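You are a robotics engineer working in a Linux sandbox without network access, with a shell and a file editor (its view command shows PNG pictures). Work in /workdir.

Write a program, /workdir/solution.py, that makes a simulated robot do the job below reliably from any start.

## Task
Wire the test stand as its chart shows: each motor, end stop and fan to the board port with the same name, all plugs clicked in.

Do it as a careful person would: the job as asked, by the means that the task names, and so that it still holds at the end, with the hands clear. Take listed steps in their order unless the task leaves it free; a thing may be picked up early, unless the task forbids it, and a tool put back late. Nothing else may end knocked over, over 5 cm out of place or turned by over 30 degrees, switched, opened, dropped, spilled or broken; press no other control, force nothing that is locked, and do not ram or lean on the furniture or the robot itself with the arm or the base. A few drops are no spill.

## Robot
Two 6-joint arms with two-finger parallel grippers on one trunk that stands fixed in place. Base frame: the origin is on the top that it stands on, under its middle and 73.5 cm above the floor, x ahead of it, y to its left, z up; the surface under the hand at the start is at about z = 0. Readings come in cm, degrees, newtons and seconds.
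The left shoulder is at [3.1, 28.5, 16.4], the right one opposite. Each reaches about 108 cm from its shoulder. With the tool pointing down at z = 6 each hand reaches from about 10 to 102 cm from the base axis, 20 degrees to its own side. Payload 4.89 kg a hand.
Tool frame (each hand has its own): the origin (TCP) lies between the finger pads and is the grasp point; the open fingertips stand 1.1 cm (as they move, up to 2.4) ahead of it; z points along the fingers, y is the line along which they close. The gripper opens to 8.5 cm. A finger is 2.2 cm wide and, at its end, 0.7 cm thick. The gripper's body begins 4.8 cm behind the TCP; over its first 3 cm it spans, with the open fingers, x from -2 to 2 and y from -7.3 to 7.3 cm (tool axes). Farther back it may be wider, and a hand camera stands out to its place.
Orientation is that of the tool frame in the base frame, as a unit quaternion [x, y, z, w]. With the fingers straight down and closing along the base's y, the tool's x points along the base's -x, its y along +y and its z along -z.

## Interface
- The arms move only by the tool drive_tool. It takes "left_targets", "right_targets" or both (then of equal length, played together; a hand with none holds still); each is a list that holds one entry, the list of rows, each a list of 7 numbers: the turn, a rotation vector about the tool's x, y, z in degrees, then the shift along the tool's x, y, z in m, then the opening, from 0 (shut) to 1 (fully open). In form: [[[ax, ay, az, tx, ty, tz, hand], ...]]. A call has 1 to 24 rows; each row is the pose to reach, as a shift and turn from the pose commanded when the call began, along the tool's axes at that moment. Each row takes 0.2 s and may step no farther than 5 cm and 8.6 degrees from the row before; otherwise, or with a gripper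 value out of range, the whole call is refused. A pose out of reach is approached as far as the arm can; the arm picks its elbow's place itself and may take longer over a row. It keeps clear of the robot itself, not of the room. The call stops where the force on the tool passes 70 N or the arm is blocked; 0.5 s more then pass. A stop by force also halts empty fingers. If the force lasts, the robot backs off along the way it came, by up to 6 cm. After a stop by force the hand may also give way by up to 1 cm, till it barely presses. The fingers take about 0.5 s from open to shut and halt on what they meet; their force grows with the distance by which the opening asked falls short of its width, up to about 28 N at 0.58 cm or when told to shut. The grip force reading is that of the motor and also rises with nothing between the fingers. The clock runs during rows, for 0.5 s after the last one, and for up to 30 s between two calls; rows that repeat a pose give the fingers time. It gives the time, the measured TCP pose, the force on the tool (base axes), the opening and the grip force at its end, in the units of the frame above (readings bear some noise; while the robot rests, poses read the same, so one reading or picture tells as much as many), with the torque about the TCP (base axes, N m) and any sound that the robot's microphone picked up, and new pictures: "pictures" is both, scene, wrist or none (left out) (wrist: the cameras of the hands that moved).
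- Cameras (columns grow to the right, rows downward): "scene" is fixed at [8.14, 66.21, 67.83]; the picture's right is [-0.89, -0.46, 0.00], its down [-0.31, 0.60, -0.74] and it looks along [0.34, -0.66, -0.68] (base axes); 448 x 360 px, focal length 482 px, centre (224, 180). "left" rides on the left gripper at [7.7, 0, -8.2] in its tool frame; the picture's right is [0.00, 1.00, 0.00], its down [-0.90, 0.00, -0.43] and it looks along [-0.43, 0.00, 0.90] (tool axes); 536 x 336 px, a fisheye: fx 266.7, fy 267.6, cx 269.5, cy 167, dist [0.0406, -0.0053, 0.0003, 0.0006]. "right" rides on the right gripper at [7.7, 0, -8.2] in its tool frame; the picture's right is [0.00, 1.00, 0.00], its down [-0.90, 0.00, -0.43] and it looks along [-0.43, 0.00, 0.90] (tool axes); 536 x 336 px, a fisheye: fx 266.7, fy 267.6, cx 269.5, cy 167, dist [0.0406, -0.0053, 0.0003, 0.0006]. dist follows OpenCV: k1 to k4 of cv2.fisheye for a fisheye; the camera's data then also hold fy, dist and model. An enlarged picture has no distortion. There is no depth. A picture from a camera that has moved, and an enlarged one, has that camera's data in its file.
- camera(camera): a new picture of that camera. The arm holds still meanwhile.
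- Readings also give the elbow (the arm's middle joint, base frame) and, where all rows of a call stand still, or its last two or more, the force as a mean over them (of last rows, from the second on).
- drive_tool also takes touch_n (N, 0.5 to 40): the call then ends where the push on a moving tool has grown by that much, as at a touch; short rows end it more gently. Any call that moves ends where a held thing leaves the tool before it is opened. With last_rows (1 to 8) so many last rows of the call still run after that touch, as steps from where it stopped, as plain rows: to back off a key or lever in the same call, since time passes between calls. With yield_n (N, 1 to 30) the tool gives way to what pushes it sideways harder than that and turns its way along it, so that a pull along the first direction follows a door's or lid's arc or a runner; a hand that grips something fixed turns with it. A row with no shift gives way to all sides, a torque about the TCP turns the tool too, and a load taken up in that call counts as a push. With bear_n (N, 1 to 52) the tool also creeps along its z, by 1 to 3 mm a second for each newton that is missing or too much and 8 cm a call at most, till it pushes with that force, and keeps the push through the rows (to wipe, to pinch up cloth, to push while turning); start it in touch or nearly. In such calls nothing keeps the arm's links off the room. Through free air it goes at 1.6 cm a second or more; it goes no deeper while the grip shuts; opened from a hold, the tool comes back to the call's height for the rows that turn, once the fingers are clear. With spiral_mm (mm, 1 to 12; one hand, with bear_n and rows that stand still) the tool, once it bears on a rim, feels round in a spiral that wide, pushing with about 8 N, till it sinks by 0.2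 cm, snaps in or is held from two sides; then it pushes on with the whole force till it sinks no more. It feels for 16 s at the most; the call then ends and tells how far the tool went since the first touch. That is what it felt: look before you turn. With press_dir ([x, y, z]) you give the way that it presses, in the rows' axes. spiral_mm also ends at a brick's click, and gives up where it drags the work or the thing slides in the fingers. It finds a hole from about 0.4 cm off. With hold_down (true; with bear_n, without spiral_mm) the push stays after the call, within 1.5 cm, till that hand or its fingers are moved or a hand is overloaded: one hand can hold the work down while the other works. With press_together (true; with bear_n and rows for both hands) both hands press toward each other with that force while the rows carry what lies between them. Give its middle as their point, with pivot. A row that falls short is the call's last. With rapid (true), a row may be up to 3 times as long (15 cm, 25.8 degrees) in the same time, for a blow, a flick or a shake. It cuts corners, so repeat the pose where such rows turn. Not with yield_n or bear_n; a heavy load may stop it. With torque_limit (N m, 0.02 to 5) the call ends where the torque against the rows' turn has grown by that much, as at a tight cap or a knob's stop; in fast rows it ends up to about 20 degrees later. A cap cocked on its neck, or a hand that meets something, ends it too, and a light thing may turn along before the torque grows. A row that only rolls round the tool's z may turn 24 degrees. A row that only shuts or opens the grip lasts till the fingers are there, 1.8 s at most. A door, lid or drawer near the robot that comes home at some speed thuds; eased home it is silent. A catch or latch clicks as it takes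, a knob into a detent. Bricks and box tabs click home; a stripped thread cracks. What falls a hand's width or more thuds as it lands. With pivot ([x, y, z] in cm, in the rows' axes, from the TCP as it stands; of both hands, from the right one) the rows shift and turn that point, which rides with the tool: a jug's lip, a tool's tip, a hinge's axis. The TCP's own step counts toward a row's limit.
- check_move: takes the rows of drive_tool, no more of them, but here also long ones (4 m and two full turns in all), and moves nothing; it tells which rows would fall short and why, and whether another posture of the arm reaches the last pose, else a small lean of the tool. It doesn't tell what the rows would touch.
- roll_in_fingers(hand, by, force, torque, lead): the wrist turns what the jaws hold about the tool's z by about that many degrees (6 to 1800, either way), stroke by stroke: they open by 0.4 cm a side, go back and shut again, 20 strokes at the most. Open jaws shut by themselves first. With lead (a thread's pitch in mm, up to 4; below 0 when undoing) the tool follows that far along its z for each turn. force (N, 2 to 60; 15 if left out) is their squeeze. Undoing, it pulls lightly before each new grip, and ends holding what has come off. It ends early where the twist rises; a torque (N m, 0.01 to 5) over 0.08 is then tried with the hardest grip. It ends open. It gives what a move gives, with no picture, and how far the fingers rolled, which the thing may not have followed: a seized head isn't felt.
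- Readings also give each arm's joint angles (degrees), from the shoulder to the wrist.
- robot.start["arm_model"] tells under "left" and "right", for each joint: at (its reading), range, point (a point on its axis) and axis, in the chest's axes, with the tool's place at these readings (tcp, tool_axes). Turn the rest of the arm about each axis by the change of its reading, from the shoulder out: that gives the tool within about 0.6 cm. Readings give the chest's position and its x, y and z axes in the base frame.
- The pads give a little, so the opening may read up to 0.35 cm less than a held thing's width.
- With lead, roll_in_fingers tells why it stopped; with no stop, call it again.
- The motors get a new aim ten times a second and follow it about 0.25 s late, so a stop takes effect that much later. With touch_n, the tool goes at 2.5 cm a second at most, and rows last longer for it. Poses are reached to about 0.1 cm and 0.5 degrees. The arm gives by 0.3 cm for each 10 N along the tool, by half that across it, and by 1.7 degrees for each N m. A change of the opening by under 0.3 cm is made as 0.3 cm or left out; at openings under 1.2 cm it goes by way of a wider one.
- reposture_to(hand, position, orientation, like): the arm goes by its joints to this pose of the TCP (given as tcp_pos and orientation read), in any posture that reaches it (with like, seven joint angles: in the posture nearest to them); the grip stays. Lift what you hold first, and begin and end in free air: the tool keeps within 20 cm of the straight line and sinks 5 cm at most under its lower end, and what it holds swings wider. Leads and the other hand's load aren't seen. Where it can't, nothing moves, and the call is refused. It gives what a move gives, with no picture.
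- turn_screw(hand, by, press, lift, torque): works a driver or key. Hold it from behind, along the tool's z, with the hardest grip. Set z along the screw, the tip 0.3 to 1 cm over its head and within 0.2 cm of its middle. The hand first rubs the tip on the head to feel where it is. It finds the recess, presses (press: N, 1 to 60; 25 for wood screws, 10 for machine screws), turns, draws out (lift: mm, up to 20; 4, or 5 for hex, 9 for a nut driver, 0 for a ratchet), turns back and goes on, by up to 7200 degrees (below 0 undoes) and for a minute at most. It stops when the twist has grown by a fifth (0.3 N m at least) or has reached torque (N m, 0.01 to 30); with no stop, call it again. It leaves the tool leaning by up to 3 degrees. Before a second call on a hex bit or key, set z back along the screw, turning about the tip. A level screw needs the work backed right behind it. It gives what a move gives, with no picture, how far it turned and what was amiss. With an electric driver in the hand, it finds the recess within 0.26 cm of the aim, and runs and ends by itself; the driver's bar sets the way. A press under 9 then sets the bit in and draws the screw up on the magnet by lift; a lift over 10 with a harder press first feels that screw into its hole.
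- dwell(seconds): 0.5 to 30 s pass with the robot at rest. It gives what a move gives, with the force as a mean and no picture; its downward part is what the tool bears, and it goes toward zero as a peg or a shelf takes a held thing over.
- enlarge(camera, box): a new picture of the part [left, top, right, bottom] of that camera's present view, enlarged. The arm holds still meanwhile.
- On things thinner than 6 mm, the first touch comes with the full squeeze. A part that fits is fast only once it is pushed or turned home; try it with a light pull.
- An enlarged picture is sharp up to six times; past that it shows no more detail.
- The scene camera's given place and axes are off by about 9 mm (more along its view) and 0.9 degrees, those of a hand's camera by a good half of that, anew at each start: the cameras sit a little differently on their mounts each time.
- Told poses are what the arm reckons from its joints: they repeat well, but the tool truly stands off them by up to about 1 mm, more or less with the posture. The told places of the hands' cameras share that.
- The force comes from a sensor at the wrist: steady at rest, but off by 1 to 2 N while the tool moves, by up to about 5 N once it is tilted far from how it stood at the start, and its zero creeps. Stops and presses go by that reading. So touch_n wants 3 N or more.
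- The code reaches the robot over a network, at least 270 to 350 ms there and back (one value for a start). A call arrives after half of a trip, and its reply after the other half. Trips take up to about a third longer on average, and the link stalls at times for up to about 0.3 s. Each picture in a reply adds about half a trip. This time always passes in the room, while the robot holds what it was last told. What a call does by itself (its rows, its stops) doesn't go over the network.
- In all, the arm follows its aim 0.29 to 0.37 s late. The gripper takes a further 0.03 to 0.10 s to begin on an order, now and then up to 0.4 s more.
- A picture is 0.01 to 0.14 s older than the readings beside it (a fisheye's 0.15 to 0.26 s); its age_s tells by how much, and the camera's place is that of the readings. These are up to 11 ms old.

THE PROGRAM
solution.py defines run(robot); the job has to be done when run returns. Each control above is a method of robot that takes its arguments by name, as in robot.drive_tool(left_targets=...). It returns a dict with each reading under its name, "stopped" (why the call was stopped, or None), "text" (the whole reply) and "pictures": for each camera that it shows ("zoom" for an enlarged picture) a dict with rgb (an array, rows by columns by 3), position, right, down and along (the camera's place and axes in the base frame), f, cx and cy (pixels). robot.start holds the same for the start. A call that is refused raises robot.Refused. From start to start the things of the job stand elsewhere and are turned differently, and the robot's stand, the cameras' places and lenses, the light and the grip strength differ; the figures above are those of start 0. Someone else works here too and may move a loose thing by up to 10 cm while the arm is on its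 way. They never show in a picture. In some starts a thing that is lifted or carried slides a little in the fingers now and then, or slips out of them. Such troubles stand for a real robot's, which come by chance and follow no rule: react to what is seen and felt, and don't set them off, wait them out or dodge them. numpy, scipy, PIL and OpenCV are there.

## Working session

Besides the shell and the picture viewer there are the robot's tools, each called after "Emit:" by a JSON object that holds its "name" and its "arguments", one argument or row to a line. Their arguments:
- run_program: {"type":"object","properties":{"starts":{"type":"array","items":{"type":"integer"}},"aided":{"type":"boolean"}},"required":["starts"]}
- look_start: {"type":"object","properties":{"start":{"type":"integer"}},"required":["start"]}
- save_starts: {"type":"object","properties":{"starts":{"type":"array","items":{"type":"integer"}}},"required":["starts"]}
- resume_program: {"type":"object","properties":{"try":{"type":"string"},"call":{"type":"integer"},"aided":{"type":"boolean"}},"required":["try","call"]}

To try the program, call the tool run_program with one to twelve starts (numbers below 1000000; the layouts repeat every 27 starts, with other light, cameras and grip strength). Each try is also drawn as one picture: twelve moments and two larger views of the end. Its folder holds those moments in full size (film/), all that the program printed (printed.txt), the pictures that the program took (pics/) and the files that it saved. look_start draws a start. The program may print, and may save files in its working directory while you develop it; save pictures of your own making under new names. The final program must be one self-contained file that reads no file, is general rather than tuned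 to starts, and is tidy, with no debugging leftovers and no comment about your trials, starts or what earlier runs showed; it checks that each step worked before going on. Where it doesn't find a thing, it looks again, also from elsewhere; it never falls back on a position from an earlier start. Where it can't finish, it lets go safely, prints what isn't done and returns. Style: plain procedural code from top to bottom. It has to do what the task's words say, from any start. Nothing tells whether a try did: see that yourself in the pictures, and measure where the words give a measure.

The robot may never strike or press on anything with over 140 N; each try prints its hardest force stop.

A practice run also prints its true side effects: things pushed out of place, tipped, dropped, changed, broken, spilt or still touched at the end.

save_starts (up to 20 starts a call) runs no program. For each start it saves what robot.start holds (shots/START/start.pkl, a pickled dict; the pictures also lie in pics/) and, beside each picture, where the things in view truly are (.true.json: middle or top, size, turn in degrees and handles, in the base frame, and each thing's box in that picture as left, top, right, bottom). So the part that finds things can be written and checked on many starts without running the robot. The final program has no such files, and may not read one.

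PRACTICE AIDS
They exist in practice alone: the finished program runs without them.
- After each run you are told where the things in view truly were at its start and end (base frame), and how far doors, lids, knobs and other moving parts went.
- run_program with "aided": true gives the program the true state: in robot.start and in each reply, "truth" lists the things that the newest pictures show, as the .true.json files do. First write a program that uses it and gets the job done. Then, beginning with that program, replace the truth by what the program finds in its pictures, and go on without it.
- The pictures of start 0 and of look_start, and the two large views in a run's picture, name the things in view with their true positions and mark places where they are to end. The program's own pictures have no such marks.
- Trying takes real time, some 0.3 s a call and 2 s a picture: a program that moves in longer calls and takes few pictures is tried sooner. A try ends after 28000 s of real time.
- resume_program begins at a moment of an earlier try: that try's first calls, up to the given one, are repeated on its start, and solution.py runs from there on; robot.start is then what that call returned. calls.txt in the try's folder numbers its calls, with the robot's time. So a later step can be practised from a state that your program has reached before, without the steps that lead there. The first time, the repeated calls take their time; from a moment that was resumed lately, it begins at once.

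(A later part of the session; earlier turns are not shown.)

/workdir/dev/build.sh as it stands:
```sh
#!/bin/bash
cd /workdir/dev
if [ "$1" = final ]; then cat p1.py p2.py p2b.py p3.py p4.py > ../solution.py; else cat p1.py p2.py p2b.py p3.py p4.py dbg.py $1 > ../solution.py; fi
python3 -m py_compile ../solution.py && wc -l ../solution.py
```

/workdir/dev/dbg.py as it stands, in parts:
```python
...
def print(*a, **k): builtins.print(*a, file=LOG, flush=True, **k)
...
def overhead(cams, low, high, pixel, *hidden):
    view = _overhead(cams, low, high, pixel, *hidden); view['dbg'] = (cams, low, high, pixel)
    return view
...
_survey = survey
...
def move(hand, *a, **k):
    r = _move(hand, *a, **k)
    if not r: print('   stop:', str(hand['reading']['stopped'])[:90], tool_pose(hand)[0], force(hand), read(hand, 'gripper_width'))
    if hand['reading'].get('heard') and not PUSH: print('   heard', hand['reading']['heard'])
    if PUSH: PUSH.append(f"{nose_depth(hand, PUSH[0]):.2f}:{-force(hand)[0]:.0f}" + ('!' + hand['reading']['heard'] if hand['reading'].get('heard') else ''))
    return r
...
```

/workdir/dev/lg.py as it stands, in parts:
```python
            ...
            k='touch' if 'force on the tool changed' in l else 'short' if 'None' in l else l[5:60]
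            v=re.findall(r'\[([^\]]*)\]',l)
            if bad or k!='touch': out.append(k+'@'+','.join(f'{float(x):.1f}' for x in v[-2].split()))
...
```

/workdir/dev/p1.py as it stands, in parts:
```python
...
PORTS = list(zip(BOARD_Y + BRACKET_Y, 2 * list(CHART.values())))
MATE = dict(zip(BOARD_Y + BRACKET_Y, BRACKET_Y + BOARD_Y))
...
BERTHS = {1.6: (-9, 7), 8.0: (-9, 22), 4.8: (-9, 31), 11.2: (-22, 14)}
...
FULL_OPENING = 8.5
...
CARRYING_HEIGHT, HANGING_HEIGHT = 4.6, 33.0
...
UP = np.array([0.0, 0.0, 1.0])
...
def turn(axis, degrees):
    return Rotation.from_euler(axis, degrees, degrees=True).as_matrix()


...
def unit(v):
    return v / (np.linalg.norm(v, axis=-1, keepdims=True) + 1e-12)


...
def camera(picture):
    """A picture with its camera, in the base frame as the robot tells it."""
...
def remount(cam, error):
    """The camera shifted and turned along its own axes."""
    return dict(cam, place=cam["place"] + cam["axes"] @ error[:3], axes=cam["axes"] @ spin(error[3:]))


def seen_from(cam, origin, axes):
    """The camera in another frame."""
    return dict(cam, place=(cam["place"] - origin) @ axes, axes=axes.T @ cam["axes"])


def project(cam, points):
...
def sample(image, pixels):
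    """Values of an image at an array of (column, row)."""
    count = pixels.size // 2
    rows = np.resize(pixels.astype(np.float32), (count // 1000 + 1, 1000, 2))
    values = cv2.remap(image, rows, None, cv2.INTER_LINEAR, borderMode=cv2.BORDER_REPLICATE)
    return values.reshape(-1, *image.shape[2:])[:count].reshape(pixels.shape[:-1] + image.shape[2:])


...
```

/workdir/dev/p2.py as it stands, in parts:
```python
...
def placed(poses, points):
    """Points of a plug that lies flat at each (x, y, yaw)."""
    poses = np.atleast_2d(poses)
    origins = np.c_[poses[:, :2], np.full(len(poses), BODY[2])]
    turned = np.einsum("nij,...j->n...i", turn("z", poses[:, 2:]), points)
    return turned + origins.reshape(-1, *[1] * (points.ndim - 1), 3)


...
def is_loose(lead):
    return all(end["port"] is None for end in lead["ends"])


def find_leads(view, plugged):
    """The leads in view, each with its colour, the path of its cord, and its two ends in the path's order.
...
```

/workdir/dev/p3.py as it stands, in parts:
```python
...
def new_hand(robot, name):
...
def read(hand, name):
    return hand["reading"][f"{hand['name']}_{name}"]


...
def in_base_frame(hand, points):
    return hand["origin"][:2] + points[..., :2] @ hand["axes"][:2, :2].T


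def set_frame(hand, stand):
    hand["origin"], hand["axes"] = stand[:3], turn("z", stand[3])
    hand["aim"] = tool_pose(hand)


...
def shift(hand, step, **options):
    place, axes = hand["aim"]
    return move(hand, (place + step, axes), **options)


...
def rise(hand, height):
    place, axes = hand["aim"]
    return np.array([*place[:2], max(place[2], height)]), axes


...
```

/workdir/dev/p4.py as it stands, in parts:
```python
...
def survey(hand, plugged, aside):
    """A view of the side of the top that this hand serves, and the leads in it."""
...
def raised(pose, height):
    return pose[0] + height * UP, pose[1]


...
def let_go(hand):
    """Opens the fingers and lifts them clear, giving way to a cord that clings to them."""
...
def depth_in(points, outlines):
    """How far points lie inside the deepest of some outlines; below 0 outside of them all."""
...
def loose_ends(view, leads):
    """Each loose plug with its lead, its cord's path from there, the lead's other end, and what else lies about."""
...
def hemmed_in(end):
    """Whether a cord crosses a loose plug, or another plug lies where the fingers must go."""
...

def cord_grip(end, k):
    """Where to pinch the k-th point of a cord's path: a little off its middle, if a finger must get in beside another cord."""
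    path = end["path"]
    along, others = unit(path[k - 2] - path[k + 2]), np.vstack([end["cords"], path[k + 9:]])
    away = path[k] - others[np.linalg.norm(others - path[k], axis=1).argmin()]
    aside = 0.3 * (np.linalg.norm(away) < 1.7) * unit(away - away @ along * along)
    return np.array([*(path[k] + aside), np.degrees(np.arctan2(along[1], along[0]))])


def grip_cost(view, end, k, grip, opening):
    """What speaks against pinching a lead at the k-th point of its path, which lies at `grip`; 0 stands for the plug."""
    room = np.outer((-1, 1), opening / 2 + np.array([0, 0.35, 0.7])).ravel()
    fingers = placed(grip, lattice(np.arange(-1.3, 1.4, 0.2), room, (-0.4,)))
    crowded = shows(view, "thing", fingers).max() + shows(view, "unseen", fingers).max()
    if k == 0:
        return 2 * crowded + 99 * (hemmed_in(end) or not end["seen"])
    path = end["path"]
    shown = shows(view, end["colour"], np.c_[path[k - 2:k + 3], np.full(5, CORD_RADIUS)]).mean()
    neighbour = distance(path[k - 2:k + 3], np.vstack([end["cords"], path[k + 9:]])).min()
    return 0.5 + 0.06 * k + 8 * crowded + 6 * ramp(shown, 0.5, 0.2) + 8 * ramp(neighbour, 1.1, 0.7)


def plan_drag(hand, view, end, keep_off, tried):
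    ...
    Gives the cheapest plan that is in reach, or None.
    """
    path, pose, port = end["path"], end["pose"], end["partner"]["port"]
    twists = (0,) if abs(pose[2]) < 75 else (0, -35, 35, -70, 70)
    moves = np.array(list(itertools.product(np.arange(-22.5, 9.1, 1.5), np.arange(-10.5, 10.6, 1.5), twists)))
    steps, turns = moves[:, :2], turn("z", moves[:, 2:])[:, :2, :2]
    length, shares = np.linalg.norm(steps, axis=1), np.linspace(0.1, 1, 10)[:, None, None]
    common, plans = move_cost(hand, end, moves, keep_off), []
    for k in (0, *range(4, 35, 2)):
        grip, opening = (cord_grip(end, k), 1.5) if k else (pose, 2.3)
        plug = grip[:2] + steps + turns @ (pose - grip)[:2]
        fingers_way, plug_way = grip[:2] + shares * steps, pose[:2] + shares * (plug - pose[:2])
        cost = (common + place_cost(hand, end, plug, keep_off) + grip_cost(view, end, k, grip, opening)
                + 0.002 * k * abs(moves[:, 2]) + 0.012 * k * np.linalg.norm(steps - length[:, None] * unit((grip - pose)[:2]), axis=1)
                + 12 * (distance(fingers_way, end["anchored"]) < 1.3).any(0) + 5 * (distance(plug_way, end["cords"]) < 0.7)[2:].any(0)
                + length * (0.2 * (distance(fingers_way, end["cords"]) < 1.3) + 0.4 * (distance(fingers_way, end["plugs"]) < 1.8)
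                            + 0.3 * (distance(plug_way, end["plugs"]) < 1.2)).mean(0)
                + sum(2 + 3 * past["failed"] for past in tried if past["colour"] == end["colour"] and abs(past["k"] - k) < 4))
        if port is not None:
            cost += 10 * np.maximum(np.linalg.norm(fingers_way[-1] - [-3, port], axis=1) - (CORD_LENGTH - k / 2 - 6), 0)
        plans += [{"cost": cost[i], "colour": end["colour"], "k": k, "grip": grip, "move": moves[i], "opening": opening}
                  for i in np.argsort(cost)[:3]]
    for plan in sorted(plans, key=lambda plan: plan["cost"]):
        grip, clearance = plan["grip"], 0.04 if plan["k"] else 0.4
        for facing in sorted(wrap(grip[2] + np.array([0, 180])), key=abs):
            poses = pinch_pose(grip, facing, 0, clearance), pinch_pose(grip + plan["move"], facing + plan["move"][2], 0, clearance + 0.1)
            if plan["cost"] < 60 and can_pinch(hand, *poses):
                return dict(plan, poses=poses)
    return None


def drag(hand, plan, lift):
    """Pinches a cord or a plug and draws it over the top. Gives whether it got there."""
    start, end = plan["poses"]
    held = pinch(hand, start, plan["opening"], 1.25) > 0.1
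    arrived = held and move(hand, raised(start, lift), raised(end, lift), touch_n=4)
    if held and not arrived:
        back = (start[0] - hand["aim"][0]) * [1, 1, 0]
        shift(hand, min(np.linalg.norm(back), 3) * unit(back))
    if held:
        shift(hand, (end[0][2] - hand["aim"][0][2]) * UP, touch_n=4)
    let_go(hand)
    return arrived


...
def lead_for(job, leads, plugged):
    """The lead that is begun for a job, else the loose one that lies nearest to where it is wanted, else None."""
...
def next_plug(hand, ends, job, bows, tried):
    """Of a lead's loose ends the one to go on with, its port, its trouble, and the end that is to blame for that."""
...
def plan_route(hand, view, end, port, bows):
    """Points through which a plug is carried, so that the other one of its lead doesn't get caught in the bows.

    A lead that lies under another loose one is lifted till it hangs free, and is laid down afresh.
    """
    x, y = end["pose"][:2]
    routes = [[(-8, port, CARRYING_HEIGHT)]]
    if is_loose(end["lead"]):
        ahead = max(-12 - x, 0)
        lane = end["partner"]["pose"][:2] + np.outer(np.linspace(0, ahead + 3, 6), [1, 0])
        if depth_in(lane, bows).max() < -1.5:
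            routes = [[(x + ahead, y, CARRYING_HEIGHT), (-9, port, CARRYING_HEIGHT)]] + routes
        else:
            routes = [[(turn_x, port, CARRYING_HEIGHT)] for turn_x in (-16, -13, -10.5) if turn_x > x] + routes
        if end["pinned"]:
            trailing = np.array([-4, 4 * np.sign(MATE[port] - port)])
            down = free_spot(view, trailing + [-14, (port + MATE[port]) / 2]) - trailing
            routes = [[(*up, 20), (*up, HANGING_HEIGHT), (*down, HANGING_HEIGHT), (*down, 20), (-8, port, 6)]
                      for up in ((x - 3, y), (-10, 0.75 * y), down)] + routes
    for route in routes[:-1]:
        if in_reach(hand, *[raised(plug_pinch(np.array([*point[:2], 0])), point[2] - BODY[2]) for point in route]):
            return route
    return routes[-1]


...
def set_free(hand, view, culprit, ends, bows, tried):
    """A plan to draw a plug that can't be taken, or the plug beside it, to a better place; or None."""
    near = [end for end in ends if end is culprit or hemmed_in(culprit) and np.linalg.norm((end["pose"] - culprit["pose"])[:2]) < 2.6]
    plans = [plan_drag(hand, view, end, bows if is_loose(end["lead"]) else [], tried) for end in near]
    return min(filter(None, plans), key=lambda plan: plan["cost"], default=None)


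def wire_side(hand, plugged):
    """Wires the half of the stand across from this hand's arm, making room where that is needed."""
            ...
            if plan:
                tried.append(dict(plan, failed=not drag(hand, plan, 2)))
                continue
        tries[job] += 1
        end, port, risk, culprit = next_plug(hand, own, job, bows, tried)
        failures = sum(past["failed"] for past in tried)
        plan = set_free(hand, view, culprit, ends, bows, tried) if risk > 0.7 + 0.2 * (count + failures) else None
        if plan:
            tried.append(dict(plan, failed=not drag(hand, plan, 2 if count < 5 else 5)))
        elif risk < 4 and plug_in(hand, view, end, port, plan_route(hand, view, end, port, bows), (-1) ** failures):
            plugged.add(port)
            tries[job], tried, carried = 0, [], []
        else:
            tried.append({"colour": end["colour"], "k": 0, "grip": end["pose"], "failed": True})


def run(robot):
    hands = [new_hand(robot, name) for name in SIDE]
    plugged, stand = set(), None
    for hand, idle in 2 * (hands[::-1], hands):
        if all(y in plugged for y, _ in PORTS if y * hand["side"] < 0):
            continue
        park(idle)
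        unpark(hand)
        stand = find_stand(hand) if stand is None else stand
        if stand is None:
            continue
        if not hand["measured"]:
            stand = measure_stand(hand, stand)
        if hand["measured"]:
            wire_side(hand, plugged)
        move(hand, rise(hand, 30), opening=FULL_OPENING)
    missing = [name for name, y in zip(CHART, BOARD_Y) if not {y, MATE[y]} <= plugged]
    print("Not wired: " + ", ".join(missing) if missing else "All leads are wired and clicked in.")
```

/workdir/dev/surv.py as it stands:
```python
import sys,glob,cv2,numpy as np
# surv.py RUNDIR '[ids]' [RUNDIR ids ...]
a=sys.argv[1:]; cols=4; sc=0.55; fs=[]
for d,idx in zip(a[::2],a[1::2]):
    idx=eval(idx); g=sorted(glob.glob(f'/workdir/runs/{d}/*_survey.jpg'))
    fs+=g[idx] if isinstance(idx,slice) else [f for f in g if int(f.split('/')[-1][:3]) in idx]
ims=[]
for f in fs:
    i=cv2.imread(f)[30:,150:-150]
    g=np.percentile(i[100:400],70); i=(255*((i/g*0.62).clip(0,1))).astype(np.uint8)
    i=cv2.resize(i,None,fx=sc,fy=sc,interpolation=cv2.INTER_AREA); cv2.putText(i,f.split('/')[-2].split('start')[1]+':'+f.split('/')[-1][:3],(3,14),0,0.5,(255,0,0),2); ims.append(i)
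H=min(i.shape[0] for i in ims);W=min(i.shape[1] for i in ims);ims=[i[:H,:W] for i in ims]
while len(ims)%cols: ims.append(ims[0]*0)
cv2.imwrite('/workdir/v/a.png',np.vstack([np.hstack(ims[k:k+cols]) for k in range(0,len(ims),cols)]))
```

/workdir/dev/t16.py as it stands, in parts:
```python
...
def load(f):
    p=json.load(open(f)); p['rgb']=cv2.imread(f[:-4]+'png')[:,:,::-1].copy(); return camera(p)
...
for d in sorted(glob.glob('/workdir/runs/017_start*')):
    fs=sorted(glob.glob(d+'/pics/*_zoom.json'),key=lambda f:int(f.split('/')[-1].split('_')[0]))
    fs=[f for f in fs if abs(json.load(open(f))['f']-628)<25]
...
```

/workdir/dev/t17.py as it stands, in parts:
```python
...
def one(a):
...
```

View /workdir/v/a.png

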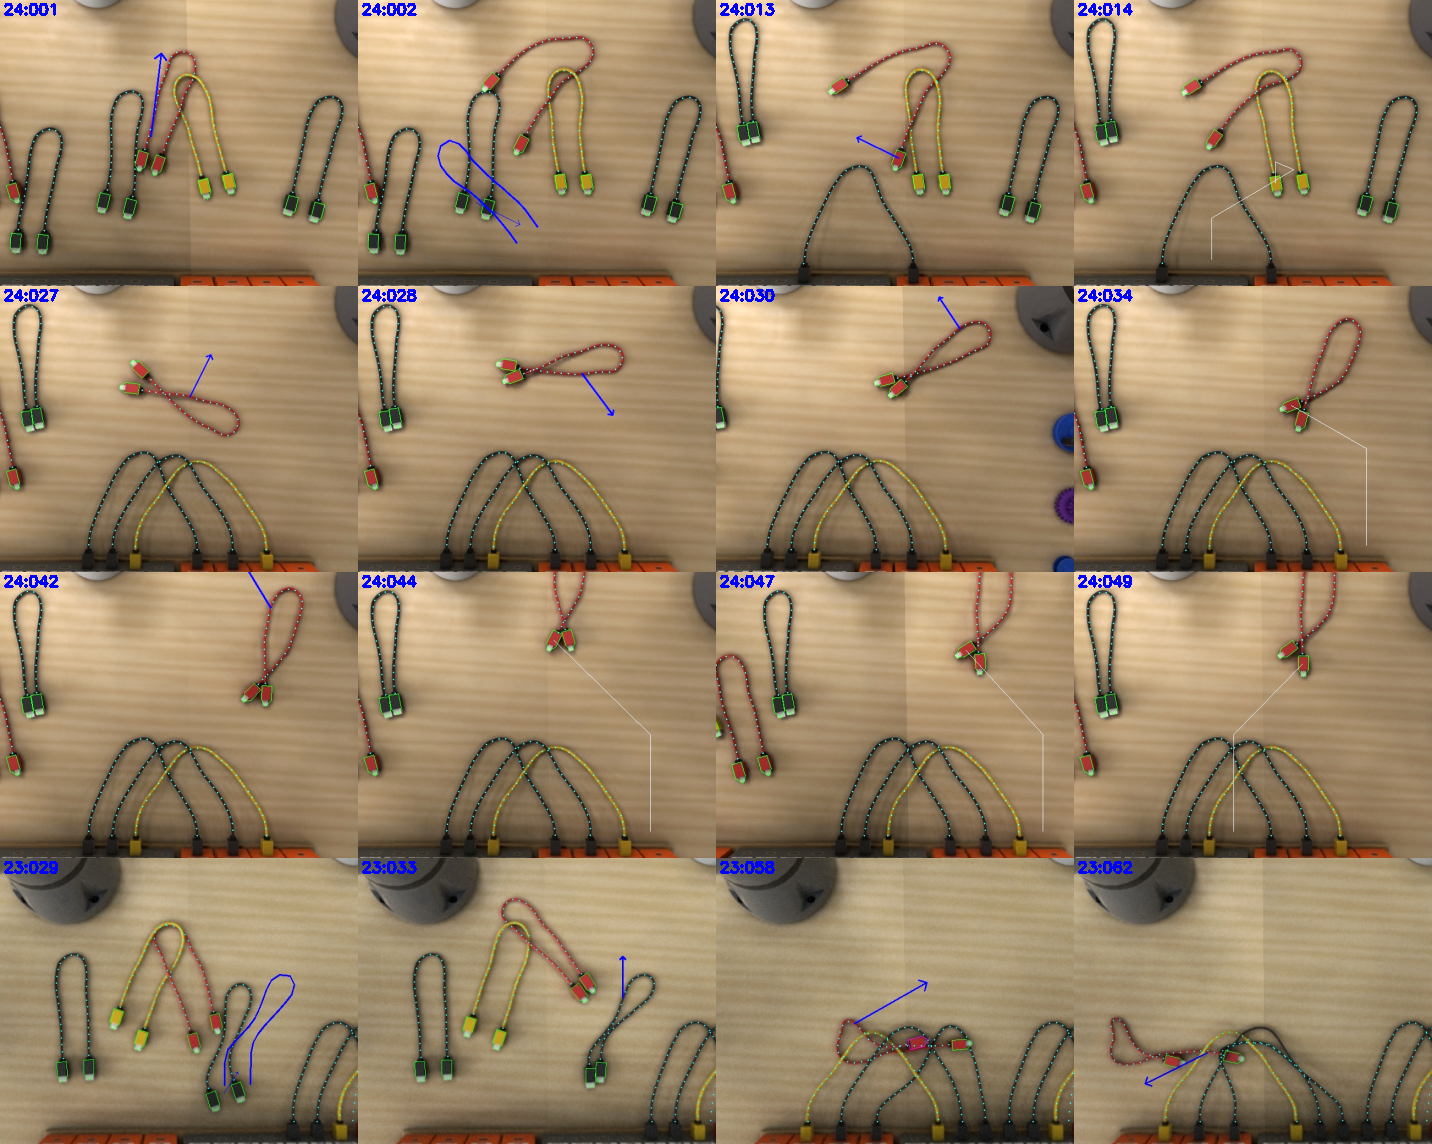

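```bash
cd /workdir; grep -E '^#(27|28|31|34) ' runs/021_start24/log.txt | cut -c1-120; sed -n 1,3p runs/021_start24/calls.txt | cut -c1-160; awk 'NR>300 && NR<420' runs/021_start24/calls.txt | grep -n -i enlarge | cut -c1-140 | head -12; sed -n '/^#27 /,/^#31 /p' runs/021_start24/log.txt | cut -c1-150; grep calibrate runs/021_start24/log.txt
```

```text
#27 t=612 r [-25 7 -98] [-27 9 -134]
#28 t=646 r [-26 11 -68] [-28 10 -98]
#31 t=755 r [-27 20 -26] [-28 18 -60]
#34 t=864 r [-20 21 -16] [-22 20 -70]
1 4.8 s drive_tool
2 8.3 s drive_tool
3 10.7 s drive_tool
11:311 612.0 s enlarge
12:312 612.4 s enlarge
28:328 645.9 s enlarge
29:329 646.3 s enlarge
47:347 682.1 s enlarge
48:348 682.5 s enlarge
66:366 717.4 s enlarge
67:367 717.8 s enlarge
88:388 755.5 s enlarge
89:389 756.0 s enlarge
114:414 791.4 s enlarge
115:415 791.8 s enlarge
#27 t=612 r [-25 7 -98] [-27 9 -134]
   job 11.2 2.0:[-25 7 -98]>11.2
   plan r [-25 7 -98] c6k14
  DRAG [-24 16 74] [-30 19 110]
   pinch 0.24 z2.45
#28 t=646 r [-26 11 -68] [-28 10 -98]
   job 11.2 2.0:[-28 10 -98]>30.4
   plan r [-26 11 -68] c17k18
   plan r [-28 10 -98] c7k18
  DRAG [-27 20 -85] [-21 25 -85]
   stop: stopped in row 2 (right hand): the force on the tool changed by as much as was asked; the  [-26.88  20.49   2.39] [-0.2  0.1  0.9] 1.52
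   pinch 0.28 z2.40
#29 t=682 r [-24 15 -120] [-22 15 -77]
   job 11.2 2.0:[-22 15 -77]>11.2
   plan r [-24 15 -120] c7k10
   plan r [-22 15 -77] c4k10
  DRAG [-24 21 -76] [-30 24 -41]
   pinch 0.16 z2.44
#30 t=717 r [-25 20 -48] [-26 18 -75]
   job 11.2 2.0:[-26 18 -75]>30.4
   plan r [-25 20 -48] c4k22
   plan r [-26 18 -75] c6k22
  DRAG [-33 28 126] [-38 25 126]
   pinch 0.28 z2.43
#31 t=755 r [-27 20 -26] [-28 18 -60]
calibrate [43.35 -1.1   0.   -0.5 ] [43.52 -1.98  0.05 -0.03] [-0.61 -0.43  0.18] [-0.43 -0.22 -0.15] 0.96
calibrate [43.52 -1.98  0.05 -0.03] [43.42 -1.8  -0.03  0.25] [ 0.77 -0.21  0.9 ] [-0.18  0.14 -0.37] 0.97
```

```bash
cd /workdir; ls shots | tr '\n' ' '; grep -l "start.pkl" dev/x*.py dev/dbg.py; sed -n '384,416p' runs/021_start24/calls.txt | tr '\n' ';' | cut -c1-900; ls runs/021_start24 | head -5; ls runs | tail -30 | tr '\n' ' '
```

```text
0 1 10 11 12 13 14 15 16 17 18 19 2 20 21 22 23 24 25 26 3 4 5 6 7 8 9 384 747.7 s drive_tool;385 749.3 s drive_tool;386 753.1 s drive_tool;387 755.2 s drive_tool;388 755.5 s enlarge;389 756.0 s enlarge;390 759.3 s check_move;391 759.6 s check_move;392 760.0 s check_move;393 760.4 s check_move;394 760.7 s check_move;395 761.0 s check_move;396 761.3 s check_move;397 761.6 s check_move;398 761.9 s check_move;399 762.2 s check_move;400 762.5 s check_move;401 766.2 s drive_tool;402 767.6 s drive_tool;403 769.0 s drive_tool;404 770.4 s drive_tool;405 772.9 s drive_tool;406 774.3 s drive_tool;407 778.4 s drive_tool;408 780.4 s drive_tool;409 781.7 s drive_tool;410 783.9 s drive_tool;411 786.1 s drive_tool;412 787.9 s drive_tool;413 791.0 s drive_tool;414 791.4 s enlarge;415 791.8 s enlarge;416 794.9 s check_move;
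001_survey.jpg
001_survey.pkl
002_survey.jpg
002_survey.pkl
003_close.jpg
018_start6 018_start7 019_start1 019_start12 019_start13 019_start6 020_start0 020_start1 020_start13 020_start15 020_start16 020_start18 020_start19 020_start20 020_start5 020_start6 020_start7 020_start9 021_start21 021_start23 021_start24 021_start25 021_start26 021_start28 021_start33 021_start39 021_start40 021_start42 021_start43 021_start6 
```

```bash
cd /workdir/dev; python3 - <<'EOF'
s=open('p4.py').read()
def rep(a,b):
    global s
    assert s.count(a)==1,(s.count(a),a)
    s=s.replace(a,b)
rep('''def cord_grip(end, k):
    """Where to pinch the k-th point of a cord's path: a little off its middle, if a finger must get in beside another cord."""
    path = end["path"]
    along,''','''def lead_grip(end, k):
    """Where to pinch a lead: for k above 0 at that point of its cord's path, at 0 by its plug, and below 0 further forward.

    A cord is taken a little off its middle if a finger must get in beside another one.
    """
    path, pose = end["path"], end["pose"]
    if k <= 0:
        return np.array([*placed(pose, np.array([-0.6 * k, 0, 0]))[0, :2], pose[2]])
    along,''')
rep('''    """What speaks against pinching a lead at the k-th point of its path, which lies at `grip`; 0 stands for the plug."""''',
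    '''    """What speaks against pinching a lead at its k-th grip."""''')
rep('''    if k == 0:
        return 2 * crowded + 99 * (hemmed_in(end) or not end["seen"])
''','''    if k <= 0:
        return 2 * crowded + 99 * (hemmed_in(dict(end, pose=grip)) or not end["seen"]) - 0.25 * k
''')
rep('''    for k in (0, *range(4, 35, 2)):
        grip, opening = (cord_grip(end, k), 1.5) if k else (pose, 2.3)
''','''    for k in (-2, 0, *range(4, 35, 2)):
        grip, opening = lead_grip(end, k), 1.5 if k > 0 else 2.3
''')
rep('''+ 0.002 * k * abs(moves[:, 2]) + 0.012 * k * np.linalg.norm(steps - length[:, None] * unit((grip - pose)[:2]), axis=1)''',
    '''+ max(k, 0) * (0.002 * abs(moves[:, 2]) + 0.012 * np.linalg.norm(steps - length[:, None] * unit((grip - pose)[:2]), axis=1))''')
rep('''0.04 if plan["k"] else 0.4''','''0.04 if plan["k"] > 0 else 0.4''')
rep('''    """Pinches a cord or a plug and draws it over the top. Gives whether it got there."""''','''    """Pinches a cord or a plug, lifts it and draws it over the top. Gives whether it got there."""''')
rep('''raised(start, lift), raised(end, lift), touch_n=4)''','''raised(start, lift), raised(end, min(lift, 5)), touch_n=4)''')
rep('''            tried.append(dict(plan, failed=not drag(hand, plan, 2 if count < 5 else 5)))''',
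'''            shaken_out = count % 3 == 2 and is_loose(lead) and depth_in(lead["path"], bows).max() < -1
            tried.append(dict(plan, failed=not drag(hand, plan, 20 if shaken_out else 2 if count < 5 else 5)))''')
rep('''            routes = [[(*up, 20), (*up, HANGING_HEIGHT), (*down, HANGING_HEIGHT), (*down, 20), (-8, port, 6)]
                      for up in ((x - 3, y), (-10, 0.75 * y), down)] + routes''',
'''            routes = [[(x - 3, y, 12), (x - 3 + step / 3, y - step * np.sign(y), HANGING_HEIGHT),
                       (*down, HANGING_HEIGHT), (*down, 20), (-8, port, 6)] for step in (0, 3, 6, 9, 12)] + routes''')
open('p4.py','w').write(s)
EOF
cat > x5.py <<'EOF'

def resumed(robot, start, name, stand, mount):
    st = pickle.load(open(f'/workdir/shots/{start}/start.pkl', 'rb'))
    class R: pass
    fake = R(); fake.start = st
    hand = new_hand(fake, name)
    robot.start['arm_model'] = st['arm_model']
    hand.update(robot=robot, reading=robot.start, mount=np.r_[mount[:3], np.radians(mount[3:])], measured=True)
    set_frame(hand, np.array(stand))
    return hand
def run(robot):
    try:
        hand = resumed(robot, 24, 'right', [43.52, -1.98, 0.05, -0.03], [-0.61, -0.43, 0.18, -0.43, -0.22, -0.15])
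        plugged = {1.6, 16.4, 8.0, 25.8, 4.8, 21.2}
        view, leads = survey(hand, plugged, 0)
        ends, lead = loose_ends(view, leads), lead_for(11.2, leads, plugged)
        bows = [other["path"] for other in leads if all(end["port"] is not None for end in other["ends"])]
        own = [end for end in ends if end["lead"] is lead]
        end, port, risk, culprit = next_plug(hand, own, 11.2, bows, [])
        plan = set_free(hand, view, culprit, ends, bows, [])
        drag(hand, plan, 20)
        survey(hand, plugged, 0)
    except Exception: print(traceback.format_exc())
EOF
./build.sh x5.py
cat > t20.py <<'EOF'
import pickle,sys
exec(open('t17.py').read().split('_bc=')[0])
for a in sys.argv[1:]:
    r,s,n=a.split(':'); d=pickle.load(open(f'../runs/{int(r):03d}_start{s}/{int(n):03d}_survey.pkl','rb'))
    hand=new_hand(R(),d['name']); hand['origin'],hand['axes']=d['origin'],d['axes']
    def robot_body(ground):
        x, y = np.moveaxis(in_base_frame(d, ground), -1, 0)
        return (x < 16.5) & (abs(y) > 31) | (x < 7) & (abs(y) < 9)
    view=overhead(*d['args'],robot_body); plugged=d['plugged']; leads=find_leads(view,plugged)
    order=[-y * hand["side"] for y in BERTHS]
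    job=sorted([job for job in order if not {job, MATE[job]} <= plugged],key=lambda job: not {job, MATE[job]} & plugged)[0]
    ends, lead = loose_ends(view, leads), lead_for(job, leads, plugged)
    bows = [other["path"] for other in leads if all(end["port"] is not None for end in other["ends"])]
    own = [end for end in ends if end["lead"] is lead]
    end, port, risk, culprit = next_plug(hand, own, job, bows, [])
    p = set_free(hand, view, culprit, ends, bows, [])
    print(a,job,risk,p and (round(p['cost'],1),p['k'],p['grip'],p['move']))
EOF
python3 t20.py 21:24:27 21:24:28 21:24:30 21:24:31 21:24:34 21:24:42 21:24:44 21:24:47 21:23:33 21:28:10 21:43:10
```

```text
1495 ../solution.py
21:24:27 11.2 2.0 (np.float64(3.7), -2, array([ -28. ,    7.7, -133.5]), array([ 4.5, -4.5, 70. ]))
21:24:28 11.2 2.0 (np.float64(6.2), 14, array([-26.8,  18.5, -93.8]), array([ 6.,  9., 35.]))
21:24:30 11.2 2.0 (np.float64(3.0), 12, array([-30.2,  24.5, -44.3]), array([-4.5, -3. ,  0. ]))
21:24:31 11.2 2.0 (np.float64(2.6), 10, array([-33.1,  22.2, -26.5]), array([-3. , -4.5,  0. ]))
21:24:34 11.2 2.0 (np.float64(2.1), -2, array([-19.1,  20.6, -16.5]), array([-3. , -4.5,  0. ]))
21:24:42 11.2 2.0 (np.float64(2.4), 10, array([-26.9,  28.8, -36.8]), array([0., 6., 0.]))
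21:24:44 11.2 2.0 (np.float64(2.6), 10, array([-35. ,  19.6, -29.8]), array([1.5, 4.5, 0. ]))
21:24:47 11.2 2.0 (np.float64(1.4), -2, array([-25.3,  21.1,   3. ]), array([ 0., -6.,  0.]))
21:23:33 -1.6 2.0 (np.float64(3.2), 22, array([-19.3,  -1.6, -19.7]), array([-6.,  0.,  0.]))
21:28:10 8.0 2.0 (np.float64(2.9), 18, array([-18.2,  22.8,   0.2]), array([-6. , -1.5,  0. ]))
21:43:10 1.6 2.0 (np.float64(1.8), -2, array([ -9.7,  -2.7, -53.5]), array([ 1.5, -4.5,  0. ]))
```

Emit:
{"name": "resume_program", "arguments": {
  "try": "021_start24",
  "call": 387
}}

```text
start 24: the program ran to its end; ended at 804 s after 22 calls; force stops 0; side effects: none; picture: runs/022_start24/film.png
truly, at the start (base frame, cm): red fan lead middle [18.4, 10.6, 0.3]; red lead plug middle [27.6, 8.9, 0.6], turned -110.0 degrees; red lead plug middle [27.0, 6.6, 0.6], turned -105.0 degrees; yellow end stop lead middle [19.1, -25.1, 0.4]; yellow lead plug middle [26.2, -19.1, 0.6], turned -65.0 degrees; yellow lead plug middle [28.3, -21.9, 0.6], turned -62.0 degrees; black motor lead middle [24.1, 4.1, 0.2]; black lead plug middle [33.8, 4.9, 0.6], turned -103.0 degrees; black lead plug middle [33.0, 1.2, 0.6], turned -103.0 degrees; black motor lead middle [24.6, 32.0, 0.2]; black lead plug middle [34.2, 31.5, 0.6], turned -105.0 degrees; black lead plug middle [33.2, 27.8, 0.6], turned -105.0 degrees; black motor lead middle [29.5, -8.1, 0.2]; black lead plug middle [38.9, -7.5, 0.6], turned -92.0 degrees; black lead plug middle [38.7, -11.3, 0.6], turned -92.0 degrees; black motor lead middle [23.3, -28.3, 0.2]
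truly, at the end (base frame, cm): red fan lead middle [5.4, 17.9, 1.4]; red lead plug middle [13.4, 12.5, 0.8], turned 151.0 degrees; red lead plug middle [14.9, 17.3, 0.7], turned 55.0 degrees; yellow end stop lead middle [19.1, -25.1, 0.4]; yellow lead plug middle [26.2, -19.1, 0.6], turned -65.0 degrees; yellow lead plug middle [28.3, -21.9, 0.6], turned -62.0 degrees; black motor lead middle [34.0, 6.6, 1.4]; black lead plug middle [42.6, 14.4, 3.0], turned -89.0 degrees; black lead plug middle [42.6, -0.4, 3.0], turned -90.0 degrees; black motor lead middle [34.1, 11.0, 1.7]; black lead plug middle [42.6, 19.2, 3.0], turned -90.0 degrees; black lead plug middle [42.6, 2.8, 3.0], turned -91.0 degrees; black motor lead middle [13.8, -10.0, 0.2]; black lead plug middle [22.9, -8.3, 0.6], turned -79.0 degrees; black lead plug middle [23.3, -9.7, 0.6], turned -76.0 degrees; black motor lead middle [23.3, -28.3, 0.2]
```

```bash
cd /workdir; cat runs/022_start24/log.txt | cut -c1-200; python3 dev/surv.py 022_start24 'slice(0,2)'
```

```text
#1 t=757 r [-28 18 -60] [-27 20 -26]
   job 11.2 2.0:[-28 18 -60]>30.4
   plan r [-28 18 -60] c4k12
   plan r [-27 20 -26] c3k10
  DRAG [-33 22 -27] [-36 18 -27]
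   pinch 0.12 z2.44
#2 t=803 r [-29 19 -12] [-30 15 -28]
```

View /workdir/v/a.png

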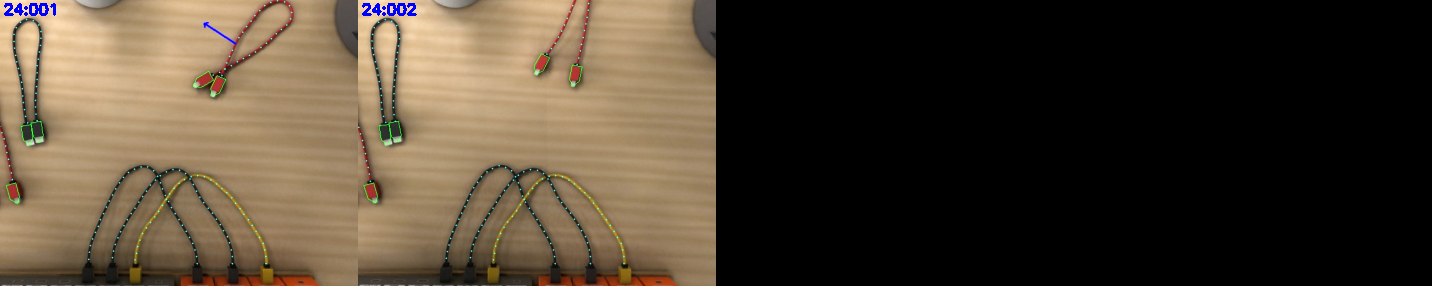

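```bash
cd /workdir; ls runs/021_start24/pics | head -12; ls runs/021_start24/pics | wc -l; python3 - <<'EOF'
import glob,re
lay={}
for d in sorted(glob.glob('/workdir/runs/0[12][0-9]_start*')):
    n=int(d.split('start')[1])%27
    try: t=open(d+'/log.txt').read()
    except: continue
    if t.count('calibrate')>=2: lay[n]=d.split('/')[-1]
print(len(lay),lay)
EOF
cat runs/021_start24/pics/$(ls runs/021_start24/pics | grep zoom.json | head -1) | head -c 600; du -sh runs; df -h /workdir | tail -1
```

```text
000_left.json
000_left.png
000_right.json
000_right.png
000_scene.json
000_scene.png
005_right.json
005_right.png
008_right.json
008_right.png
010_zoom.json
010_zoom.png
300
27 {0: '020_start0', 17: '016_start17', 2: '016_start2', 22: '016_start22', 5: '020_start5', 9: '020_start9', 1: '021_start28', 10: '017_start10', 11: '017_start11', 12: '021_start39', 13: '021_start40', 14: '017_start14', 15: '021_start42', 3: '017_start3', 4: '017_start4', 6: '021_start6', 7: '020_start7', 8: '017_start8', 16: '021_start43', 18: '020_start18', 19: '020_start19', 20: '020_start20', 21: '021_start21', 23: '021_start23', 24: '021_start24', 25: '021_start25', 26: '021_start26'}
{"position": [23.85, 13.03, 17.62], "right": [0.0073, 1.0, -0.0003], "down": [0.562, -0.0038, 0.8271], "along": [0.8271, -0.0062, -0.562], "f": 628.3, "cx": 269.3, "cy": 372.1, "age_s": 0.25}7.8G	runs
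/dev/vda        252G  9.3G   72G  12% /
```

```bash
cd /workdir/dev; cat > t21.py <<'EOF'
import glob,re,json
exec(open('p1.py').read())
lay={}
for d in sorted(glob.glob('/workdir/runs/0[12][0-9]_start*')):
    n=int(d.split('start')[1])%27
    try: t=open(d+'/log.txt').read()
    except: continue
    if t.count('calibrate')>=2 and 'wired' in t: lay[n]=d
rows=[]
for n in sorted(lay):
    d=lay[n]; cal=[l for l in open(d+'/log.txt') if l.startswith('calibrate') and float(l.split()[-1])>.8]
    def parse(l):
        v=[np.array(x.split(),float) for x in re.findall(r'\[([^\]]*)\]',l)]; return v[1],np.r_[v[2],np.radians(v[3])]
    halves=[]
    for l,side in zip(cal[:2],(1,-1)):
        stand,mount=parse(l)
        for f in sorted(glob.glob(d+'/pics/*_zoom.json')):
            j=json.load(open(f))
            if abs(j['f']-628)<40 and abs(j['along'][2]+.56)<.05 and abs(j['along'][1])<.1 and (j['position'][1]-stand[1])*side>8: break
        j['rgb']=cv2.imread(f[:-4]+'png'); cam=seen_from(remount(camera(j),mount),stand[:3],turn('z',stand[3]))
        strips=[]
        for y in [y for y,_ in PORTS if y*side>0 and abs(y)<23]:
            pts=np.stack(np.meshgrid([0.],y+np.linspace(1.4,-1.4,56),np.linspace(5.9,4.3,30),indexing='ij'),-1)[0].transpose(1,0,2)
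            s=sample(cam['rgb'],project(cam,pts)).astype(float).mean(2); strips.append((y,(s/np.percentile(s,85)*230).clip(0,255)))
        halves+=strips
    r=np.hstack([np.full((30,24),255.)]+[s for y,s in sorted(halves,key=lambda a:-a[0])]).astype(np.uint8); cv2.putText(r,str(n),(0,20),0,.5,0,1); rows.append(r)
rows.append(rows[0]*0)
cv2.imwrite('/workdir/v/a.png',np.hstack([np.vstack(rows[:14]),np.vstack(rows[14:28])])); print(len(rows))
EOF
python3 t21.py
```

```text
28
```

View /workdir/v/a.png

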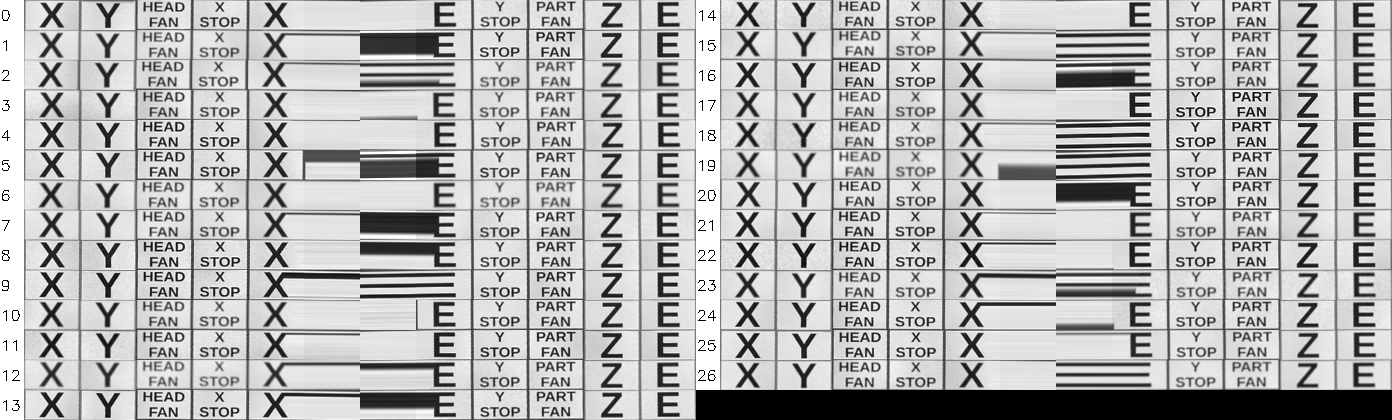

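```bash
cd /workdir/dev; python3 - <<'EOF'
s=open('p4.py').read()
def rep(a,b):
    global s
    assert s.count(a)==1,(s.count(a),a)
    s=s.replace(a,b)
rep("shaken_out = count % 3 == 2 and","shaken_out = count in (3, 7) and")
rep('''        if hand["measured"]:
            wire_side(hand, plugged)
        move(hand, rise(hand, 30), opening=FULL_OPENING)
''','''        try:
            if hand["measured"]:
                wire_side(hand, plugged)
        except robot.Refused as refusal:
            print(f"The {hand['name']} arm refused a call: {refusal}")
            if hand["opening"] == 0:
                shift(hand, min(3.0 - hand["aim"][0][2], 0) * UP, touch_n=4)
                let_go(hand)
        move(hand, rise(hand, 30), opening=FULL_OPENING)
''')
open('p4.py','w').write(s)
EOF
./build.sh
```

```text
1478 ../solution.py
```

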